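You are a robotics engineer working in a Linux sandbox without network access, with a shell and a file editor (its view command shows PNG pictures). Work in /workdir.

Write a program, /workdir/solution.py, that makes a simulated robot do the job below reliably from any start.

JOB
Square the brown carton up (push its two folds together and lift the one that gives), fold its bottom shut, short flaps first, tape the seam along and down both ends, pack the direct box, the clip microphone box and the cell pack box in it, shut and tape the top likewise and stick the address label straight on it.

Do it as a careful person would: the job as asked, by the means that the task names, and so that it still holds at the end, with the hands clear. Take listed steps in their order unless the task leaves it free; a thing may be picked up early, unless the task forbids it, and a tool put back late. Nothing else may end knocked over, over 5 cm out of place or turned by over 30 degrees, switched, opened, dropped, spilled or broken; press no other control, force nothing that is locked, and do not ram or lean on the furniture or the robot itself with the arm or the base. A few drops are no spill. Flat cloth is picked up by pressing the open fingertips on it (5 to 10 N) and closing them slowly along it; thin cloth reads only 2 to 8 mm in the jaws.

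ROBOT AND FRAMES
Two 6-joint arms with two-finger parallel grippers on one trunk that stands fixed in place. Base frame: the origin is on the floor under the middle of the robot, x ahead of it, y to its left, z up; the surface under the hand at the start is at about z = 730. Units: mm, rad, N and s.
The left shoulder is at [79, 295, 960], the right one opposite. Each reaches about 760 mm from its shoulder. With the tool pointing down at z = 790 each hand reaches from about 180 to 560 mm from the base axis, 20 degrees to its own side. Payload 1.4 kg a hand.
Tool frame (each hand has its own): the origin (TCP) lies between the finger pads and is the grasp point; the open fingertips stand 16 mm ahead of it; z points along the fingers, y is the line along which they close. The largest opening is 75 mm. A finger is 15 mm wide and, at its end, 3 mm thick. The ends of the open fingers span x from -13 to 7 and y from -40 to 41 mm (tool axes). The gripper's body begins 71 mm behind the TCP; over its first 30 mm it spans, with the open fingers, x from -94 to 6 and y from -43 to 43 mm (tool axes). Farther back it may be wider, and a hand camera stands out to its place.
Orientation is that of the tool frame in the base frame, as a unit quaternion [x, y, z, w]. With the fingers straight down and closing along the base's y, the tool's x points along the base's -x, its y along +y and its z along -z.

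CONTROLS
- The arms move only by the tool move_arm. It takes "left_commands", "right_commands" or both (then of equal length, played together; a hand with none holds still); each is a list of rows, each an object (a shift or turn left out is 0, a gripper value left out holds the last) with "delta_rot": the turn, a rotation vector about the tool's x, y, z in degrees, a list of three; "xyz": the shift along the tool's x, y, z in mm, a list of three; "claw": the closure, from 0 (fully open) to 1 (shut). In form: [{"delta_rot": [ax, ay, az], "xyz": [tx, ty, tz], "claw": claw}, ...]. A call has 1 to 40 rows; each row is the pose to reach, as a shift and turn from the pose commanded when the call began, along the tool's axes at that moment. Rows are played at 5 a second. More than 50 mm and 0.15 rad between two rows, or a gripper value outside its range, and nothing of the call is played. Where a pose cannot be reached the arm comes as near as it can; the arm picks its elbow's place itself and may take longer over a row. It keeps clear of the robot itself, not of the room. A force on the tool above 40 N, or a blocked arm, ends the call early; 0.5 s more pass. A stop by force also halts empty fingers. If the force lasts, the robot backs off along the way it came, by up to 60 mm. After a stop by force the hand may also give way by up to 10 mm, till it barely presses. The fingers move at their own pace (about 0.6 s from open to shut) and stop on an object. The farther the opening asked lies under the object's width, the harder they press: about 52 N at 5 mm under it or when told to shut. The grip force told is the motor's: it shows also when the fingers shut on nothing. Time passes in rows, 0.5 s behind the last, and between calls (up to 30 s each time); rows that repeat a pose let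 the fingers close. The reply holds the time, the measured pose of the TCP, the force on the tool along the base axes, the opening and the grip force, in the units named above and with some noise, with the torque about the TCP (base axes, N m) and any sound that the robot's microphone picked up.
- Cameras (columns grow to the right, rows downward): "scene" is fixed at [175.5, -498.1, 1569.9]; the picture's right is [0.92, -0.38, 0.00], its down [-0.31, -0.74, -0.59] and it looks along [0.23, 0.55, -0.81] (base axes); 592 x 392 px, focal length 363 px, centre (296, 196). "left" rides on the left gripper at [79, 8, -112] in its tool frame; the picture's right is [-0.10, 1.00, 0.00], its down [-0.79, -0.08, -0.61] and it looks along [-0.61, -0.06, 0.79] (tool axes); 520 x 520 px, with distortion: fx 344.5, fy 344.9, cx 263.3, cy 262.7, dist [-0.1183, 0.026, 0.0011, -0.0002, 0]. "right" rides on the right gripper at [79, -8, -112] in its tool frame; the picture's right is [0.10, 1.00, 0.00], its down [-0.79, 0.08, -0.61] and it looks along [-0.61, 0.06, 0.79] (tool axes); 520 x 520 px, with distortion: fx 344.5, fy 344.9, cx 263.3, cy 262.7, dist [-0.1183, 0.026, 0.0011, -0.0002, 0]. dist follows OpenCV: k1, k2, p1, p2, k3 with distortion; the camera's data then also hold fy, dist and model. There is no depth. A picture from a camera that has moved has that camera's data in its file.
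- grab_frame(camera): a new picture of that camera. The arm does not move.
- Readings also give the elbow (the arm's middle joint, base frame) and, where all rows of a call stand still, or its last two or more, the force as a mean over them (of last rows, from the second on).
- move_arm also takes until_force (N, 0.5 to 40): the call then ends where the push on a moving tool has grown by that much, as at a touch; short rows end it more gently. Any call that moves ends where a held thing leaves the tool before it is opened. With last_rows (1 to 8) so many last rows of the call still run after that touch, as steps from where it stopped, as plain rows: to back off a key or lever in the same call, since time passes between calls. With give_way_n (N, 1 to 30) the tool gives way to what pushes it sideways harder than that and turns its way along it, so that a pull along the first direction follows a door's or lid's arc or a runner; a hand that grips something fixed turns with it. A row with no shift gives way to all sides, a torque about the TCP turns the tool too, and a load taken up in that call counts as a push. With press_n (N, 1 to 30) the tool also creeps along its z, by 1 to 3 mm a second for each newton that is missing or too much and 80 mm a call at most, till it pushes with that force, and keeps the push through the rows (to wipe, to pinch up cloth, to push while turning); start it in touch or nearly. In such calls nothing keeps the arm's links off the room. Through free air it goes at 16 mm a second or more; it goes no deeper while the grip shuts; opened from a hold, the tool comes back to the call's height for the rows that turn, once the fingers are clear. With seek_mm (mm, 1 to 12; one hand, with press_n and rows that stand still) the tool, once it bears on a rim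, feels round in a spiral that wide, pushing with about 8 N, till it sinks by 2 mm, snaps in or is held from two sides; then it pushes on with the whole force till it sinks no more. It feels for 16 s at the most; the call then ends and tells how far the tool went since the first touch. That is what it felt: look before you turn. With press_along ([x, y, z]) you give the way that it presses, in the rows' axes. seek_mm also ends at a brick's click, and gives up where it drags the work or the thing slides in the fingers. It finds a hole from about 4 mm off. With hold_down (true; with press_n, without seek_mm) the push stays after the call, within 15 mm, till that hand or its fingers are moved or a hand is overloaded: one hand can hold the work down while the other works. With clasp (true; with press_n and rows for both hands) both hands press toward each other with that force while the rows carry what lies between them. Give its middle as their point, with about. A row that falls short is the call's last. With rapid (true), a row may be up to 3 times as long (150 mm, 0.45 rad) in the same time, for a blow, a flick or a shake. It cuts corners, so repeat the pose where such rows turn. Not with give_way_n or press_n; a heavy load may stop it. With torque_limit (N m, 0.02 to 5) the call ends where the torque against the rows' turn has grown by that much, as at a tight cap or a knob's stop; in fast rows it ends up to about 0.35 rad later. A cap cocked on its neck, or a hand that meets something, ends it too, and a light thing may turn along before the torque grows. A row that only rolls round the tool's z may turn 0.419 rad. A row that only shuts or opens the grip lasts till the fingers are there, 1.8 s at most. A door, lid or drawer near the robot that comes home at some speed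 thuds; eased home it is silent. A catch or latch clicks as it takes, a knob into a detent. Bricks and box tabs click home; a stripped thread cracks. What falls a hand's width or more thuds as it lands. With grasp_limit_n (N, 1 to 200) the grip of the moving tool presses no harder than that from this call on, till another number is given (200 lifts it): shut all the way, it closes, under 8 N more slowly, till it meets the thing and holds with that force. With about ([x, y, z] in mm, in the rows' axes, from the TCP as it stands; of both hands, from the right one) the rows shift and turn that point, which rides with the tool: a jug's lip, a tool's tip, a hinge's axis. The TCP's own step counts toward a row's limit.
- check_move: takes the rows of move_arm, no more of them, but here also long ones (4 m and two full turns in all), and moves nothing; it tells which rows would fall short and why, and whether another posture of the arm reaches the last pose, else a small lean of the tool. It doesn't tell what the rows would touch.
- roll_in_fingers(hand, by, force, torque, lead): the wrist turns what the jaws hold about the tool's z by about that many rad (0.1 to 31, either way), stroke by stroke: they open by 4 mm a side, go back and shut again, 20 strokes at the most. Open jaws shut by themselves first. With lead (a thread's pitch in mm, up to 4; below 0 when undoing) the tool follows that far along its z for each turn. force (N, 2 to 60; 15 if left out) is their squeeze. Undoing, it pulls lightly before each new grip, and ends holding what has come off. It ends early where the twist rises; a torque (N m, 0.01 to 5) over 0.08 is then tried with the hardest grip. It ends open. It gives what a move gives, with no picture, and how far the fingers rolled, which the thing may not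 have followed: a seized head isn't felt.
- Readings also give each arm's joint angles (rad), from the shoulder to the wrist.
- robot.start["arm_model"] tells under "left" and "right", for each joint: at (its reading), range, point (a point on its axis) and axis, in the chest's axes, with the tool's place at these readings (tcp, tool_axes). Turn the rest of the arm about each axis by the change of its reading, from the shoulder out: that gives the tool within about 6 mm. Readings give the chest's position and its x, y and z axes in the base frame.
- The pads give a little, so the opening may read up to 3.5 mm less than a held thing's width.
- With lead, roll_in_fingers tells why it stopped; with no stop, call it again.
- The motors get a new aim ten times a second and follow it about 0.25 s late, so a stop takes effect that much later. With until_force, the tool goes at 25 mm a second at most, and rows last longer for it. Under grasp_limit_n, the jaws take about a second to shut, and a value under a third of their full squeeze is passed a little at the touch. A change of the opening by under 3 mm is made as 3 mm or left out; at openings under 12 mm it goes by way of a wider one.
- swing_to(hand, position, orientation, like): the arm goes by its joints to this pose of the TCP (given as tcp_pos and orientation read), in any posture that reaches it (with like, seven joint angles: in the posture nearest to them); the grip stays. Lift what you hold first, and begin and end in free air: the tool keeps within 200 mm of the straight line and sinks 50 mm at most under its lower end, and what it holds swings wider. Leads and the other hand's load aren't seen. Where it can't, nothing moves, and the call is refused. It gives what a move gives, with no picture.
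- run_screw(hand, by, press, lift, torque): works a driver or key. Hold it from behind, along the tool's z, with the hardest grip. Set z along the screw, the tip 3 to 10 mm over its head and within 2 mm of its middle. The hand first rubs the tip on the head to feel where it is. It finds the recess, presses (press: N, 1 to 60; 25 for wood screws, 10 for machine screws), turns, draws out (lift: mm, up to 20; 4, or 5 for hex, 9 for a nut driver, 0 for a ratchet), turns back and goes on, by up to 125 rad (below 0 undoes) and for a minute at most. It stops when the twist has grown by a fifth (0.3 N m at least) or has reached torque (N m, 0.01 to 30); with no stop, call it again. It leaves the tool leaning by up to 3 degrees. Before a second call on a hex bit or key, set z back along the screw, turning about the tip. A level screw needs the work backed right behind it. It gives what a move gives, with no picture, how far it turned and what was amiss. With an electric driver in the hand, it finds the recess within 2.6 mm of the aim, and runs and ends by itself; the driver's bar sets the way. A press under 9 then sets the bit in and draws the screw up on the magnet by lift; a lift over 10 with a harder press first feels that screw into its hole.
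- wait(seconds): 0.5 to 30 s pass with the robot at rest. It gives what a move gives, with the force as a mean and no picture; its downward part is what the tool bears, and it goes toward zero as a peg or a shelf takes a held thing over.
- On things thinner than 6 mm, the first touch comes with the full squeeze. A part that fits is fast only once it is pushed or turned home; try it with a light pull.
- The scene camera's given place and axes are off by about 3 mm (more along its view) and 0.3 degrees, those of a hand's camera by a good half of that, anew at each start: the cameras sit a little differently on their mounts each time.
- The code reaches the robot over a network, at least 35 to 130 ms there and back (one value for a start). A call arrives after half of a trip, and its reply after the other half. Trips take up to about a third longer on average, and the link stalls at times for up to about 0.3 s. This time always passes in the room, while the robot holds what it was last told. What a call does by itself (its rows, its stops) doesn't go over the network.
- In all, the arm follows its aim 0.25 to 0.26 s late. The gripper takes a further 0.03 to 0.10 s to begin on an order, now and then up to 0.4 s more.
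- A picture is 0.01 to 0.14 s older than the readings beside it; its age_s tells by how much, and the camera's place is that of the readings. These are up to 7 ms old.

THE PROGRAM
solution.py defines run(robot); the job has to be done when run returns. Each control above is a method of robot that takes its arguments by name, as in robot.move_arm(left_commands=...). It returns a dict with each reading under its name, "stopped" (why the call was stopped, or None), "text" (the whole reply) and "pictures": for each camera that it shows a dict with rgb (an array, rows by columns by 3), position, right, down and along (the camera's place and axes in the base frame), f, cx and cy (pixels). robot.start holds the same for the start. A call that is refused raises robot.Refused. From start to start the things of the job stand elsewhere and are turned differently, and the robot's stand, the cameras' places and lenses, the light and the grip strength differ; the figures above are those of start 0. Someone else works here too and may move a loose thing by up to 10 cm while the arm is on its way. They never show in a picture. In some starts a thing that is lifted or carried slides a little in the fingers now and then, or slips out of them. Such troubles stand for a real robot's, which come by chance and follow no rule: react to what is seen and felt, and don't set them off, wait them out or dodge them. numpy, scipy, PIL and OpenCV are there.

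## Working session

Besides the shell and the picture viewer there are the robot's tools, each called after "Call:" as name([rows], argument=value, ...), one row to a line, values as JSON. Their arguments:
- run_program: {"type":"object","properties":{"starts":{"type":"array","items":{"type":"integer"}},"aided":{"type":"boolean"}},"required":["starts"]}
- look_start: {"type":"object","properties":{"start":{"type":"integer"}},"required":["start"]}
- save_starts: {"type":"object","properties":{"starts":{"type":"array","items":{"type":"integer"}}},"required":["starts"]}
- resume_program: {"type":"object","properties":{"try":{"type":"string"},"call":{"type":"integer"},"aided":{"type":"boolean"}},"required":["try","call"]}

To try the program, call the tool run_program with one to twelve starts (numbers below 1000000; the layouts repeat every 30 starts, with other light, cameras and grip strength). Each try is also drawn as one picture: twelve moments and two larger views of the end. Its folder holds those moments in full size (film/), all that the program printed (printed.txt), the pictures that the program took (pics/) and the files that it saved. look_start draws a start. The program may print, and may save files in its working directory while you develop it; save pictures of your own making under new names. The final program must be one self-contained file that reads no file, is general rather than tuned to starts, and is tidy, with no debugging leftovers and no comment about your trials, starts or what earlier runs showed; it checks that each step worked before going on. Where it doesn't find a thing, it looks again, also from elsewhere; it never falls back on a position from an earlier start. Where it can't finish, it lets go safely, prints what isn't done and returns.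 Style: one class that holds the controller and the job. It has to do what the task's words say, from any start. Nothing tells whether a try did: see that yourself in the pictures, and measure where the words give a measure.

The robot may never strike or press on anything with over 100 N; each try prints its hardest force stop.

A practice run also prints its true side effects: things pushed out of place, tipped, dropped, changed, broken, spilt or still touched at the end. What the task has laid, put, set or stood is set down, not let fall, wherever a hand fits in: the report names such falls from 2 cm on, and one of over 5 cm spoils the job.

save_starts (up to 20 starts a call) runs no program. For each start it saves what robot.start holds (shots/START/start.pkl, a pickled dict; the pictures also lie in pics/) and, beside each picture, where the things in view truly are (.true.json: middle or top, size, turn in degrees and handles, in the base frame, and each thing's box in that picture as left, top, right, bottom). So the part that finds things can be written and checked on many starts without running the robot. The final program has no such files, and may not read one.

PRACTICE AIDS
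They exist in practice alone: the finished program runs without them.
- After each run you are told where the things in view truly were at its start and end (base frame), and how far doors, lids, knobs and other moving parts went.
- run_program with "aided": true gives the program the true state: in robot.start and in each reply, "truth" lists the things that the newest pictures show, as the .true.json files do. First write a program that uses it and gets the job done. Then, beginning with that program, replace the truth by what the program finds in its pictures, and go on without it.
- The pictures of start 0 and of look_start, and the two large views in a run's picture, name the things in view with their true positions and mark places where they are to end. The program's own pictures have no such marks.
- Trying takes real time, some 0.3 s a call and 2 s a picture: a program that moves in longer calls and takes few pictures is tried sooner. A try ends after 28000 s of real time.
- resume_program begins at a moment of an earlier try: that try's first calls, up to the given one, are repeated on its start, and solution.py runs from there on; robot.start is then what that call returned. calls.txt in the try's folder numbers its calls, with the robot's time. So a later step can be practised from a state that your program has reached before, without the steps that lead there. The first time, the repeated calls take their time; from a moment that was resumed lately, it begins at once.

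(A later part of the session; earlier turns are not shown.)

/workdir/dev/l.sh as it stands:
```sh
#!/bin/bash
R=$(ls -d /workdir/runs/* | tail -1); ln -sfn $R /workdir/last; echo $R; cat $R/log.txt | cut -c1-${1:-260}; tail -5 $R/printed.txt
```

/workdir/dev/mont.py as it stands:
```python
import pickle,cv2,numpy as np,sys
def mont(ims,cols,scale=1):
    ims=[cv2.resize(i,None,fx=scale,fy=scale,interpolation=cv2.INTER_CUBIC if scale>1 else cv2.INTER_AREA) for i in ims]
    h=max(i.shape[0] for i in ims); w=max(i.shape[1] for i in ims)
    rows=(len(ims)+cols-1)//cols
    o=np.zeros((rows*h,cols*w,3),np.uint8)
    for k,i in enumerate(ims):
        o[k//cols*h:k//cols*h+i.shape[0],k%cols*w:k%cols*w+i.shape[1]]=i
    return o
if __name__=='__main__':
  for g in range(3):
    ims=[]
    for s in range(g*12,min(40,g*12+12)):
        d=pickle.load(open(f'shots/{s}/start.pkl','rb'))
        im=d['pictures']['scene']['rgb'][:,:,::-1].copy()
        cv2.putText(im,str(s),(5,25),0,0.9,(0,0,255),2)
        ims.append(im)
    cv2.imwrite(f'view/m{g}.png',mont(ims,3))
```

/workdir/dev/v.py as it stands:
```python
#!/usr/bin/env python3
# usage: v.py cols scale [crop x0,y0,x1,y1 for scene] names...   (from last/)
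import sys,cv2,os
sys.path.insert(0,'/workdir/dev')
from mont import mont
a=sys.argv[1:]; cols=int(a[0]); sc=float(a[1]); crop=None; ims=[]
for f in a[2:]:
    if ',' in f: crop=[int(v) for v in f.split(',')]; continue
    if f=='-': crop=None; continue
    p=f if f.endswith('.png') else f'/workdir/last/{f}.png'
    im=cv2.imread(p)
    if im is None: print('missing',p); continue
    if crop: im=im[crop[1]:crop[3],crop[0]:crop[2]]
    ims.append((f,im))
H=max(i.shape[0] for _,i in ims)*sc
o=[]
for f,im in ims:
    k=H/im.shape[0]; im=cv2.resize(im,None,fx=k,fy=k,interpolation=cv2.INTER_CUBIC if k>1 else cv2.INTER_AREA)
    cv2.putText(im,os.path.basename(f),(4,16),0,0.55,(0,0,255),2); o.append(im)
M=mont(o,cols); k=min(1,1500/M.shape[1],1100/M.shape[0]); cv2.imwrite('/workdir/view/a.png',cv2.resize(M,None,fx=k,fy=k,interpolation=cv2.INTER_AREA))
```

```bash
cd /workdir && dev/l.sh 150 | tr -s ' '; dev/v.py 3 1.5 170,70,430,310 c_s d_s e_s f_s g75_s h_s 2>/dev/null
```

```text
/workdir/runs/050_start16
 -116 -2 -> [ 3 -113 -3] al89 corr[0 0 1] F[ 1 -1 -4] C[ 439 -107 852] H[-0 -0.01] 90 90
 -116 8 -> [ 3 -115 7] al86 corr[ 0 -1 1] F[ 0 -0 -5] C[ 439 -107 852] H[-0 -0.01] 90 90
 -106 20 -> [ 3 -104 21] al82 corr[ 0 -2 0] F[ 0 -0 -4] C[ 439 -107 852] H[-0 -0] 90 90
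a -86 18 -> [ 3 -85 18] al76 corr[ 1 -2 1] F[-1 -1 -4] C[ 439 -108 852] H[-0 -0] 90 90
 -86 12 -> [ -2 -82 7] al76 corr[ 4 -2 1] F[ 1 -0 -2] C[ 439 -108 851] H[-0 0] 90 90
 -84 12 -> [ 1 -81 6] al76 corr[ 5 -2 1] F[-0 -0 -1] rip C[ 439 -108 851] H[-0 0] 90 90
b -80 12 -> [ 1 -79 5] al73 corr[ 6 -2 1] F[-1 -2 1] C[ 439 -108 851] H[-0 0] 90 90
 -60 12 -> [ 2 -61 5] al70 corr[ 7 -2 1] F[-0 -2 -0] rip C[ 439 -108 851] H[-0 0] 90 90
 -40 12 -> [ 3 -41 5] al70 corr[ 7 -2 1] F[-1 -1 -0] rip C[ 439 -108 851] H[-0 0] 90 90
c -40 12 -> [ 3 -41 5] al70 corr[ 7 -2 1] F[-1 -0 -0] C[ 438 -108 851] H[-0 0] 90 90
d -10 12 -> [ 5 -8 4] al66 corr[ 6 -2 1] F[-1 -2 -2] rip C[ 439 -108 851] H[-0 0] 90 90
d 20 12 -> [ 3 23 4] al62 corr[ 5 -2 1] F[-0 -1 0] rip C[ 439 -108 851] H[0 0] 90 90
d 50 12 -> [ 7 57 4] al58 corr[ 3 -2 1] F[-0 -3 0] rip C[ 439 -108 851] H[0 0] 90 90
d 75 12 -> [ 5 83 4] al56 corr[ 2 -2 1] F[-2 -2 0] rip C[ 439 -108 851] H[0 0] 90 90
d 90 12 -> [ 5 99 4] al53 corr[ 1 -2 1] F[-1 -3 -1] rip C[ 439 -108 851] H[0 0] 90 90
 94 13 -> [ 7 102 13] al50 corr[-2 -2 1] F[-1 -2 -4] C[ 439 -108 851] H[0 0] 90 90
 120 14 -> [ 3 127 12] al48 corr[-2 -2 2] F[-2 -5 -6] C[ 439 -107 851] H[0 0] 90 90
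e 122 -5 -> [ 2 122 -3] al45 corr[-1 -2 1] F[ 0 -2 -4] C[ 439 -107 851] H[0 0] 90 90
 116 -8 -> [ -1 103 -5] al42 corr[ 1 -2 -1] F[ 1 3 -4] C[ 439 -114 851] H[0 0] 90 90
f 116 -25 -> [ 1 102 -21] al42 corr[ 2 -2 -3] F[-1 1 -3] C[ 439 -117 851] H[0 0] 90 90
f 116 -40 -> [ 2 102 -39] al42 corr[ 3 -2 -4] F[ 1 0 -3] C[ 439 -117 851] H[0 0] 90 90
f 116 -55 -> [ 2 102 -55] al42 corr[ 3 -2 -3] F[-0 1 -4] C[ 439 -118 851] H[0.01 0 ] 90 90
g55 116 -55 -> [ 4 99 -56] al52 corr[ 3 -2 -3] F[ 1 3 -4] C[ 439 -122 851] H[0.01 0 ] 90 90
g65 116 -55 -> [ 3 98 -59] al62 corr[ 3 -2 -1] F[ 1 3 -5] C[ 439 -129 851] H[0 0] 90 90
g75 116 -55 -> [ 4 99 -58] al72 corr[ 3 -2 1] F[ 0 2 -5] C[ 439 -139 851] H[0 0] 90 90
g85 116 -55 -> [ 5 100 -57] al82 corr[ 2 -2 2] F[ 2 3 -3] C[ 439 -156 851] H[0 0] 90 90
h 150 -55 -> [ 5 149 -53] al85 corr[ 1 -1 1] F[-1 -3 -4] snap C[ 439 -156 851] H[-0 0] 90 90
```

View /workdir/view/a.png

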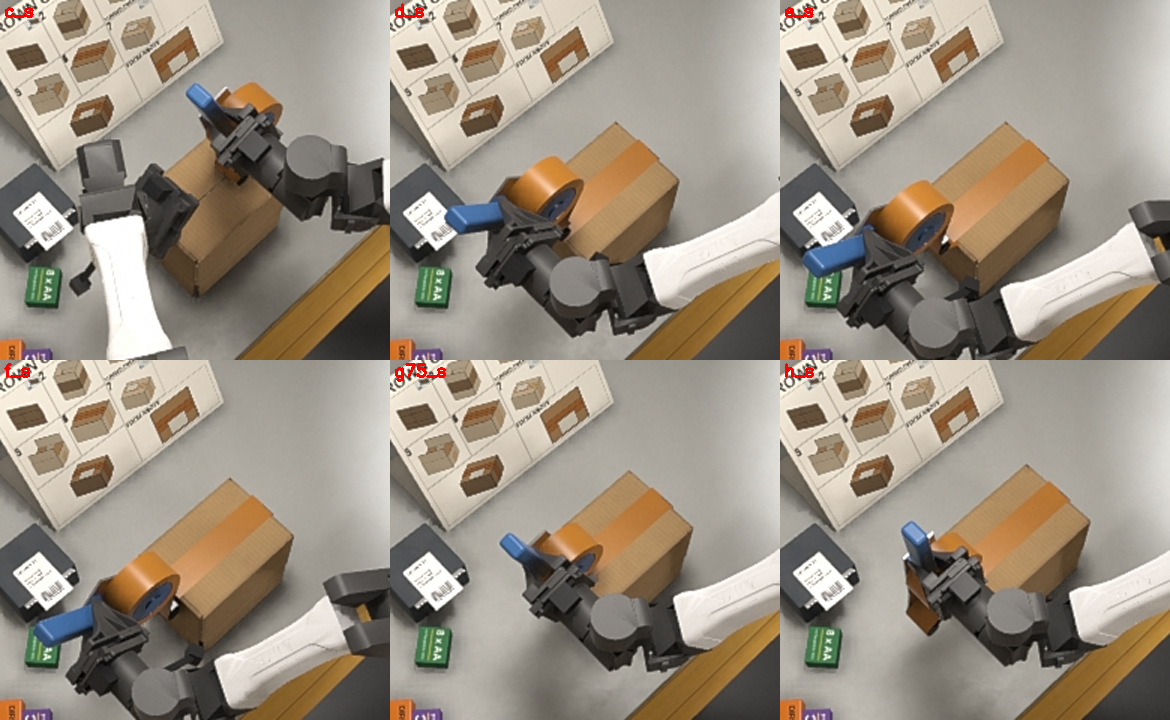

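```bash
cd /workdir; ls; ls dev
```

```text
dev
last
pics
runs
shots
solution.py
start0
view
base.py
cal.pkl
cal.txt
camerr.py
dry.py
e1.py
e10.py
e11.py
e12.py
e13.py
e14.py
e15.py
e16.py
e17.py
e18.py
e19.py
e2.py
e20.py
e21.py
e22.py
e23.py
e24.py
e25.py
e3.py
e4.py
e5.py
e6.py
e7.py
e8.py
e9.py
fitcal.py
fitmodel.py
fitmodel2.py
fitmodel3.py
gmask.pkl
k1.py
k2.py
k3.py
k4.py
k5.py
k6.py
kin0.py
l.sh
layouts.pkl
m.py
mk.py
mont.py
ortho.py
plotlay.py
s.sh
stiff.py
summ.py
summ2.py
v.py
```

```bash
cd /workdir; cat dev/base.py; cat dev/mk.py; cat dev/dry.py; cat dev/s.sh dev/l.sh dev/v.py
```

```text
import numpy as np, cv2, pickle, os, time, json
from scipy.spatial.transform import Rotation as Rot
np.set_printoptions(suppress=True,linewidth=200,precision=2)
def rv(v): return Rot.from_rotvec(np.asarray(v,float)).as_matrix()
def rx(d):
    c,s=np.cos(np.radians(d)),np.sin(np.radians(d)); return np.array([[1,0,0],[0,c,-s],[0,s,c]])
def ry(d):
    c,s=np.cos(np.radians(d)),np.sin(np.radians(d)); return np.array([[c,0,s],[0,1,0],[-s,0,c]])
def rz(d):
    c,s=np.cos(np.radians(d)),np.sin(np.radians(d)); return np.array([[c,-s,0],[s,c,0],[0,0,1]])
DOWN=np.diag([-1.,1,-1])
def A(*a): return np.array(a,float)
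def unit(v): return v/np.linalg.norm(v)
SIDE={'left':1,'right':-1}
LO=A(-2.583,-1.536,0.035,-1.536,0.035,-2.059); HI=A(3.019,2.059,3.054,1.536,3.107,2.059)
def frames(h,q):
    """joint points, axes, tcp, R"""
    sg=-SIDE[h]; d=np.degrees(q)
    P=[A(60,300*SIDE[h],960)]; R=rz(sg*d[0]); X=[A(0,0,sg)]
    P.append(P[-1]+R@A(20,0,0)); X+= [R[:,1]]*3; R=R@ry(d[1])
    P.append(P[-1]+R@A(0,0,264)); R=R@ry(d[2]-90)
    P.append(P[-1]+R@A(245,0,60)); R=R@ry(d[3]-90)
    P.append(P[-1]+R@A(0,0,-74)); X.append(-sg*R[:,0]); R=R@rx(-sg*(d[4]-90))
    P.append(P[-1]); X.append(-sg*R[:,2]); R=R@rz(-sg*d[5])
    return np.array(P),np.array(X),P[-1]+R@A(-44,0,-166.3),R@DOWN
def fk(h,q): return frames(h,q)[2:]
def ik(h,p,R,flip=False):
    sg=-SIDE[h]; W=p-R@A(44,0,166.3)-A(60,300*SIDE[h],960)
    a=np.arctan2(W[1],W[0]); M=rz(-np.degrees(a))@R@DOWN
    z=M[:,2]; b=np.arcsin(np.clip(-z[1],-1,1)); pitch=np.arctan2(z[0],z[2])
    N=rx(-np.degrees(b))@ry(-np.degrees(pitch))@M; c=np.arctan2(N[1,0],N[0,0])
    r=np.hypot(W[0],W[1])-20+74*np.sin(pitch); zz=W[2]+74*np.cos(pitch)
    L2=np.hypot(245,60); D=np.hypot(r,zz); ce=(D*D-264**2-L2**2)/(2*264*L2)
    if abs(ce)>1: return None
    e=np.arccos(ce); q2=np.arctan2(r,zz)-np.arctan2(L2*np.sin(e),264+L2*ce); q3=e+np.arctan2(60,245)
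    q4=(pitch+np.pi-q2-q3+np.pi)%(2*np.pi)-np.pi
    return A(sg*a,q2,q3,q4,np.pi/2-sg*b,-sg*c)
def margin(h,p,R):
    q=ik(h,p,R)
    if q is None: return -1
    m=np.minimum(q-LO,HI-q); m[2]=min(m[2],q[2]-0.40)
    return m.min()
def tool(z,x=None,y=None):
    z=unit(np.asarray(z,float))
    if x is not None:
        x=unit(np.asarray(x,float)-z*np.dot(x,z)); y=np.cross(z,x)
    else:
        y=unit(np.asarray(y,float)-z*np.dot(y,z)); x=np.cross(y,z)
    return np.array([x,y,z]).T
def proj(c,P,R=None,p=None):
    if R is None: R=np.array([c['right'],c['down'],c['along']]).T
    if p is None: p=c['position']
    Q=(np.asarray(P)-p)@R; x=Q[...,0]/Q[...,2]; y=Q[...,1]/Q[...,2]
    if 'dist' in c:
        k1,k2,p1,p2,k3=c['dist']; r=x*x+y*y; g=1+k1*r+k2*r*r
        x,y=x*g+2*p1*x*y+p2*(r+2*x*x),y*g+p1*(r+2*y*y)+2*p2*x*y
    return np.stack([c['f']*x+c['cx'],c.get('fy',c['f'])*y+c['cy']],-1)
import sys
if os.path.exists('.link'): sys.stdout=open('log.txt','w',buffering=1)
CAL={'left':(np.radians(A(-.55,1.28,-.5,3.4,-1.57,-.2)),np.radians(A(.04,-.7,0)),A(12.5,1.6,-3)),
     'right':(np.radians(A(.59,1.25,-.35,4.4,1.03,-.2)),np.radians(A(-.35,-.45,0)),A(18,-1.3,-.8))}
def tfk(h,q):
    dq,w,t=CAL[h]; p,R=fk(h,q+dq); B=A(60,300*SIDE[h],920); Rb=rv(w); return B+Rb@(p-B)+t,Rb@R
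def tik(h,p,R):
    dq,w,t=CAL[h]; B=A(60,300*SIDE[h],920); Rb=rv(w); q=ik(h,Rb.T@(p-t-B)+B,Rb.T@R)
    return None if q is None else q-dq
def tmargin(h,p,R):
    q=tik(h,p,R)
    if q is None: return -1
    m=np.minimum(q-LO,HI-q); m[2]=min(m[2],q[2]-0.30)
    return m.min()
def tcam(h,c,last):
    p0=A(*last[h+'_tcp_pos']); R0=Rot.from_quat(last[h+'_orientation']).as_matrix()
    Rc=np.array([c['right'],c['down'],c['along']]).T
    R0=Rc@camR(h).T if False else R0
    p,R=tfk(h,ik(h,p0,R0)); return R@R0.T@Rc,p+R@R0.T@(c['position']-p0)
def lerp(a,b,t): return a[0]+(b[0]-a[0])*t,a[1]@rv(Rot.from_matrix(a[1].T@b[1]).as_rotvec()*t)
def gap(a,b,step,astep): return max(np.linalg.norm(a[0]-b[0])/step,Rot.from_matrix(a[1].T@b[1]).magnitude()/astep)
RESUME=None
class Dev:
    def __init__(s,robot):
        s.r=robot; s.last=robot.start; s.cmd={}; s.n=0; s.truth={}
        for h in SIDE: s.cmd[h]=s.pose(h)
        if RESUME: s.cmd={h:tfk(h,A(*RESUME[h])) for h in SIDE}
    def rpose(s,h): return np.array(s.last[h+'_tcp_pos'],float),Rot.from_quat(s.last[h+'_orientation']).as_matrix()
    def pose(s,h): return tfk(h,ik(h,*s.rpose(h)))
    def q(s,h): return np.delete(s.last[h+'_joint angles'],2)
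    def F(s,h): return A(*s.last.get(h+'_mean force',s.last[h+'_contact_force']))
    def rows(s,h,poses,claw=None):
        p0,R0=fk(h,tik(h,*s.cmd[h])); out=[]
        for k,P in enumerate(poses):
            p,R=fk(h,tik(h,*P))
            d={'xyz':(R0.T@(p-p0)).tolist(),'delta_rot':np.degrees(Rot.from_matrix(R0.T@R).as_rotvec()).tolist()}
            if claw is not None: d['claw']=float(claw if np.isscalar(claw) else claw[k])
            out.append(d)
        return out
    def go(s,left=None,right=None,**kw):
        return s.path(None if left is None else [left],None if right is None else [right],**kw)
    def path(s,left=None,right=None,step=30,astep=0.11,claw={},hold=0,**kw):
        T={h:[s.cmd[h]]+list(t) for h,t in(('left',left),('right',right)) if t is not None}
        P={h:[] for h in T}
        for i in range(len(next(iter(T.values())))-1):
            n=max(1,int(np.ceil(max(gap(t[i],t[i+1],step,astep) for t in T.values())-1e-6)))
            for h,t in T.items(): P[h]+=[lerp(t[i],t[i+1],k/n) for k in range(1,n+1)]
        return s.play({h:L+[L[-1]]*hold for h,L in P.items()},claw,**kw)
    def rel(s,h,v,**kw): return s.go(**{h:(s.cmd[h][0]+v,s.cmd[h][1])},**kw)
    def jgo(s,left=None,right=None,claw={},hold=0,**kw):
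        T={h:t for h,t in(('left',left),('right',right)) if t is not None}
        for h,t in T.items():
            if tmargin(h,*t)<0: raise Exception(f'unreachable {h} {t[0]} {tik(h,*t)}')
        Q={h:(tik(h,*s.cmd[h]),tik(h,*t)) for h,t in T.items()}
        n=1
        while True:
            P={h:[tfk(h,a+(b-a)*k/n) for k in range(n+1)] for h,(a,b) in Q.items()}
            if all(gap(a,b,40,.13)<1 for L in P.values() for a,b in zip(L,L[1:])): break
            n+=1
        return s.play({h:L[1:]+[L[-1]]*hold for h,L in P.items()},claw,**kw)
    def play(s,P,claw={},**kw):
        n=len(next(iter(P.values())))
        for h in P:
            for p,R in P[h]:
                if tmargin(h,p,R)<0.0: raise Exception(f'unreachable {h} {p} {tik(h,p,R)}')
        for i in range(0,n,40):
            a={h+'_commands':s.rows(h,P[h][i:i+40],claw.get(h) if np.isscalar(claw.get(h,0)) else claw[h][i:i+40]) for h in P}
            s.last=s.r.move_arm(**a,**kw); s.n+=1
            for h in P: s.cmd[h]=P[h][i:i+40][-1]
            if not s.last['stopped']: pickle.dump([(h,tik(h,*s.cmd[h]),ik(h,*s.rpose(h)),s.last[h+'_contact_force'],s.last[h+'_wrist_torque']) for h in P],open('stiff.pkl','ab'))
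            ex={k:v for k,v in s.last.items() if k not in KNOWN and 'joints allow' not in k and 'mean force' not in k}
            if ex and not s.last['stopped']: print('EXTRA',ex)
            if s.last['stopped']:
                print('STOP',s.last['stopped'][:90])
                for h in P: s.cmd[h]=s.pose(h)
            open('cmd.txt','a').write(json.dumps([s.last['t'],{h:tik(h,*s.cmd[h]).tolist() for h in SIDE}])+'\n')
            if s.last['stopped']: break
        return s.last
    def grip(s,h,c,n=1,**kw): return s.play({h:[s.cmd[h]]*n},{h:c},**kw)
    def wait(s,t): s.last=s.r.wait(seconds=t); s.n+=1
    def pic(s,c,name=None):
        r=s.r.grab_frame(camera=c); p=r['pictures'][c]; s.n+=1
        if name:
            pickle.dump((r,s.last),open(name+'.pkl','wb')); cv2.imwrite(name+'.png',p['rgb'][:,:,::-1])
        if 'truth' in r: s.truth.update({t['name']:t for t in r['truth']}); s.fresh={t['name'] for t in r['truth']}
        return r
    def state(s):
        o='   '
        for n in sorted(s.fresh):
            t=s.truth[n]
            if 'now' in t: o+=' '+''.join(w[0] if w not in('front','back') else w[0].upper() for w in n.split()[2:])+f"={t['now']:.0f}"
        k=carton(s)
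        if k: o+=f" C{k[0].round(0)} U{k[1][:,0]} H{k[1][:,2]}".replace('. ',' ')
        print(o)
    def snap(s,name,cams=('scene',),hands=('left','right')):
        s.show(name,hands); fr=set()
        for c in cams: s.pic(c,name+'_'+c[0]); fr|=s.fresh
        s.fresh=fr; s.state()
    def show(s,tag='',hands=('left','right')):
        o=f"{tag} n={s.n} t={s.last['t']:.1f}"
        for h in hands:
            p,R=s.pose(h); c,Rc=s.cmd[h]
            o+=f" | {h[0]} p={p.round(0)} e={(p-c).round(0)} er={np.degrees(Rot.from_matrix(R@Rc.T).magnitude()):.1f} F={s.F(h).round(0)} w={s.last[h+'_width']}"
        print(o.replace('. ',' ').replace('.]',']'))
KNOWN={'stops so far','stopped','text','t','truth','pictures','chest position','chest axes'}|{h+k for h in SIDE for k in('_tcp_pos','_orientation','_contact_force','_wrist_torque','_width','_gripper_force','_joint angles','_elbow')}
CAMP={'left':A(79,8,-112),'right':A(79,-8,-112)}
def camR(h):
    s=SIDE[h]; al=unit(A(-0.61,-0.061*s,0.79)); ri=unit(A(-0.0995*s,0.995,0)); ri=unit(ri-al*(ri@al)); return np.array([ri,np.cross(al,ri),al]).T
def look(h,target,dist,R,px=(0,-0.42)):
    d=R@camR(h)@unit(A(px[0],px[1],1))
    return np.asarray(target,float)-d*dist-R@CAMP[h],R
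def radial(h,p): return np.degrees(np.arctan2(p[1]-300*SIDE[h],p[0]-60))

def tip(p,R,off=(0,0,16)): return np.asarray(p,float)-R@np.asarray(off,float),R
HOME={h:(A(250,400*SIDE[h],1000),rz(28*SIDE[h])@DOWN) for h in SIDE}
ROLLER=A(141.5,-50.5,0)
def gunR(psi,alpha):
    """upright gun pulled along azimuth psi with the handle raised by alpha"""
    s=A(np.cos(np.radians(psi)),np.sin(np.radians(psi)),0); a=np.radians(alpha); z=A(0,0,1)
    X=-(s*np.cos(a)+z*np.sin(a)); Y=z*np.cos(a)-s*np.sin(a); return np.array([X,Y,np.cross(X,Y)]).T
def held(roller,Rg,G): return roller+Rg@(G[0]-ROLLER),Rg@G[1]

KJ=A(300,300,300,13,13.3,10)
def torq(h,q,pt,F,M=None):
    P,X,_,_=frames(h,q); t=np.array([X[j]@np.cross((pt-P[j])/1000,F) for j in range(6)])
    return t if M is None else t+X@M
def push(h,pose,*loads):
    """command that makes the tool rest at pose while it exerts forces F at points pt"""
    q=tik(h,*pose)
    if q is None: raise Exception(f'unreachable {h} {pose[0]}')
    off=fk(h,q)[0]-pose[0]
    return tfk(h,q+sum(torq(h,q,pt+off,F) for pt,F in loads)/KJ)
def gunpose(pose,G):
    Rg=pose[1]@G[1].T; return pose[0]-Rg@(G[0]-ROLLER),Rg
def carton(d):
    """centre, axes (U toward left wall, V toward back, H toward top), shear angle from truth"""
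    T={n:d.truth[n] for n in d.fresh}; a=90
    for n,f in(('left wall',lambda v:v),('right wall',lambda v:v),('back wall',lambda v:180-v)):
        if 'brown carton '+n in T: a=f(T['brown carton '+n]['now'])
    c,s=np.cos(np.radians(a)),np.sin(np.radians(a)); e=A(-c,s,0)
    W={'front':-70*e,'back':70*e,'left':A(100,0,0),'right':A(-100,0,0)}; M=[];P=[]
    for w,m in W.items():
        t=T.get('brown carton' if w=='front' else f'brown carton {w} wall')
        if t: M.append(m); P.append(t['centre'])
        for end,sg in(('top',1),('bottom',-1)):
            t=T.get(f'brown carton {w} {end} flap')
            if t: M.append(m+A(0,0,sg*(51 if w in('front','back') else 47))); P.append(t['pivot'])
    M=np.array(M);P=np.array(P,float)
    if len(M)<3: return None
    R=Rot.align_vectors(P-P.mean(0),M-M.mean(0))[0].as_matrix(); return P.mean(0)-R@M.mean(0),R,a
def clasp(h,c,phi,beta,half=100,yaw=0):
    s=SIDE[h]; t=np.radians(phi); b=np.radians(beta)
    u=A(np.sin(t),0,-np.cos(t)); n=A(0,-s,0); z=n*np.cos(b)+u*np.sin(b)
    R=rz(yaw)@tool(z,x=u*np.cos(b)-n*np.sin(b))
    return tip(A(*c)-rz(yaw)@n*half,R,(6 if beta<0 else -9,0,16))
def cshow(d):
    k=carton(d)
    if k: print('    C',k[0].round(0),'U',k[1][:,0],'H',k[1][:,2],'a',k[2])
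    return k
def fork(edge,pitch,gam,depth,low=0):
    B=ry(90-pitch); R=tool(B@rz(gam)@A(1,0,0),y=B@A(0,0,-1))
    return edge+R@A(0,-low,depth-16),R
def stand(d):
    """centre and yaw frame (x across, y along the seam) of the standing carton"""
    d.pic('scene'); c,Q,a=carton(d); U=Q[:,0]*np.sign(Q[1,0]); return c,rz(np.degrees(np.arctan2(-U[0],U[1])))
def side(h,lean,pit=10):
    s=SIDE[h]; l=np.radians(lean); return ry(-pit)@tool(A(0,-s*np.sin(l),-np.cos(l)),x=A(0,s*np.cos(l),-np.sin(l)))
GX=-42
G1=(A(GX-30,-17,-2),DOWN); G2=(A(GX,-17,-2),rz(180)@DOWN)
def lying(c,yaw,G,up=0): R=rz(yaw); return A(c[0],c[1],759+up)+R@G[0],R@G[1]
def takegun(d):
    d.pic('scene'); t=d.truth['blue tape gun']; c=A(*t['centre']); yaw=t['yaw']
    d.jgo(right=lying(c,yaw,G1,110),claw={'right':.1}); d.go(right=lying(c,yaw,G1),step=15,hold=1); d.grip('right',1,2,grasp_limit_n=200)
    p=lying(c,yaw,G1)[0]+A(20,20,0); y2=radial('right',p)+88; c2=p-rz(y2)@G1[0]
    W=lambda P,cc,y:push('right',P,(A(cc[0],cc[1],759)+rz(y)@A(25,0,0),A(0,0,3.5)))
    d.go(right=W(lying(c,yaw,G1,15),c,yaw),step=8); d.go(right=W(lying(c2,y2,G1,15),c2,y2)); d.go(right=lying(c2,y2,G1),step=5,hold=1); d.grip('right',.1,3)
    d.go(right=lying(c2,y2,G1,70)); d.jgo(right=lying(c2,y2,G2,70)); d.pic('scene'); t=d.truth['blue tape gun']; print(c2,y2,t['centre'],t['yaw'])
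    if abs(t['yaw']-y2)<15: c2=A(*t['centre']); y2=t['yaw']
    d.go(right=lying(c2,y2,G2,-3),step=15,hold=1); d.grip('right',1,3)
    d.go(right=W(lying(c2,y2,G2,120),c2,y2),step=15)
def gun(p,Rg,F=None,W=3.5):
    """command for the roller at p pressing with F"""
    L=[(p+Rg@(A(25,0,0)-ROLLER),A(0,0,W))]+([(p,F)] if F is not None else [])
    return push('right',held(p,Rg,G2),*L)
def gshow(d):
    r,Rg=gunpose(d.pose('right'),G2); t=d.truth['blue tape gun']; r2=A(*t['centre'])+Rg@ROLLER
    print('    roller',r.round(0),'true~',r2.round(0),'al',round(np.degrees(np.arcsin(-Rg[2,0])),1))
class Tape:
    def __init__(s,d):
        s.d=d; s.c,s.Y=stand(d); s.top=s.c+A(0,0,55); s.psi=90+np.degrees(np.arctan2(s.Y[1,0],s.Y[0,0])); s.corr=A(0,0,0)
    def where(s):
        r,Rg=gunpose(s.d.pose('right'),G2); return s.Y.T@(r-s.top),np.degrees(np.arctan2(-Rg[2,0],-(s.Y.T@Rg)[1,0]))
    def to(s,y,z,al,Fy=0,Fz=0,n=1,step=8,tag=None):
        p=A(3,y,z); F=A(0,Fy,Fz)
        for k in range(n):
            r=s.d.go(right=gun(s.top+s.Y@(p+s.corr),gunR(s.psi,al),s.Y@F),step=step,hold=1)
            e=p-s.where()[0]
            if Fy: e[1]=0
            if Fz: e[2]=0
            s.corr+=np.clip(.6*e,-6,6)
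        w=s.where(); s.d.pic('scene',tag and tag+'_s'); k=carton(s.d); T=s.d.truth
        print(f"{tag or ''} {y} {z} -> {w[0].round(0)} al{w[1]:.0f} corr{s.corr.round(0)} F{s.d.F('right').round(0)} {r.get('heard','')} C{k[0].round(0)} H{k[1][:2,2]}".replace('. ',' ').replace('.]',']'),*[f"{T['brown carton '+f+' bottom flap']['now']:.0f}" for f in('front','back')])
KNOWN.add('heard')
#!/usr/bin/env python3
# mk.py eN [run call]: builds solution.py; embeds the commanded pose of that moment
import sys,json,glob,os
s=open('/workdir/dev/base.py').read()
if len(sys.argv)>2:
    R=glob.glob(f'/workdir/runs/{int(sys.argv[2]):03d}_*')[0]
    t={int(l.split()[0]):float(l.split()[1]) for l in open(R+'/calls.txt') if l.split()[0].isdigit()}[int(sys.argv[3])]
    L=[json.loads(l) for l in open(R+'/cmd.txt')]; e=[x for x in L if x[0]<=t+.11][-1]; print(R,t,e[0])
    s=s.replace('RESUME=None','RESUME='+json.dumps(e[1]))
open('/workdir/solution.py','w').write(s+open(f'/workdir/dev/{sys.argv[1]}.py').read())
#!/usr/bin/env python3
# dry run of solution.py: ideal arms, frozen truth (from a pkl)
import sys,os,io,pickle,runpy,numpy as np,tempfile,contextlib,traceback
from scipy.spatial.transform import Rotation as Rot
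r,l=pickle.load(open(sys.argv[1],'rb'))
T={t['name']:t for t in pickle.load(open('/workdir/runs/034_start16/r2_s.pkl','rb'))[0]['truth'] if 'carton' not in t['name']}; T.update({t['name']:t for t in r['truth']}); r['truth']=list(T.values())
os.chdir(tempfile.mkdtemp())
G=runpy.run_path('/workdir/solution.py')
class R:
    def __init__(s):
        s.start=dict(l); s.st=dict(l); s.n=0
        if G['RESUME']:
            for h in('left','right'):
                p,T=G['fk'](h,np.array(G['RESUME'][h])); s.st[h+'_tcp_pos']=p; s.st[h+'_orientation']=Rot.from_matrix(T).as_quat()
    def move_arm(s,**k):
        s.st=dict(s.st); s.st['stopped']=None
        for h in('left','right'):
            c=k.get(h+'_commands')
            if not c: continue
            p=np.array(s.st[h+'_tcp_pos'],float); T=Rot.from_quat(s.st[h+'_orientation'])
            a=np.zeros(3); b=Rot.identity()
            for row in c:
                a2=np.array(row['xyz']); b2=Rot.from_rotvec(np.radians(row['delta_rot']))
                assert np.linalg.norm(a2-a)<50 and (b.inv()*b2).magnitude()<.15,'row too long'
                a,b=a2,b2
            s.st[h+'_tcp_pos']=p+T.apply(a); s.st[h+'_orientation']=(T*b).as_quat()
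        return s.st
    def wait(s,**k): return s.st
    def grab_frame(s,camera): return {'pictures':{camera:next(iter(r['pictures'].values()))},'truth':r.get('truth',[])}
o=io.StringIO()
try:
    with contextlib.redirect_stdout(o): G['run'](R())
    print('dry ok')
except Exception as e:
    print(o.getvalue()[-400:]); tb=traceback.extract_tb(sys.exc_info()[2]); print([ (t.lineno,t.line[:110]) for t in tb[1:3]]); print('DRY FAIL',repr(e))
#!/bin/bash
/workdir/dev/l.sh 400 | sed -E 's/ [BFlr][bt]f=-?0\b//g; s/ Bw=[0-9]+//; s/ rw=[0-9]+//; s/ t=[0-9.]+//; s/ w=0.0//g' | tr -s ' ' | awk '/^ /{printf " ;%s",$0;next}{printf "\n%s",$0}END{print ""}' | cut -c1-${1:-230}
#!/bin/bash
R=$(ls -d /workdir/runs/* | tail -1); ln -sfn $R /workdir/last; echo $R; cat $R/log.txt | cut -c1-${1:-260}; tail -5 $R/printed.txt
#!/usr/bin/env python3
# usage: v.py cols scale [crop x0,y0,x1,y1 for scene] names...   (from last/)
import sys,cv2,os
sys.path.insert(0,'/workdir/dev')
from mont import mont
a=sys.argv[1:]; cols=int(a[0]); sc=float(a[1]); crop=None; ims=[]
for f in a[2:]:
    if ',' in f: crop=[int(v) for v in f.split(',')]; continue
    if f=='-': crop=None; continue
    p=f if f.endswith('.png') else f'/workdir/last/{f}.png'
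    im=cv2.imread(p)
    if im is None: print('missing',p); continue
    if crop: im=im[crop[1]:crop[3],crop[0]:crop[2]]
    ims.append((f,im))
H=max(i.shape[0] for _,i in ims)*sc
o=[]
for f,im in ims:
    k=H/im.shape[0]; im=cv2.resize(im,None,fx=k,fy=k,interpolation=cv2.INTER_CUBIC if k>1 else cv2.INTER_AREA)
    cv2.putText(im,os.path.basename(f),(4,16),0,0.55,(0,0,255),2); o.append(im)
M=mont(o,cols); k=min(1,1500/M.shape[1],1100/M.shape[0]); cv2.imwrite('/workdir/view/a.png',cv2.resize(M,None,fx=k,fy=k,interpolation=cv2.INTER_AREA))
```

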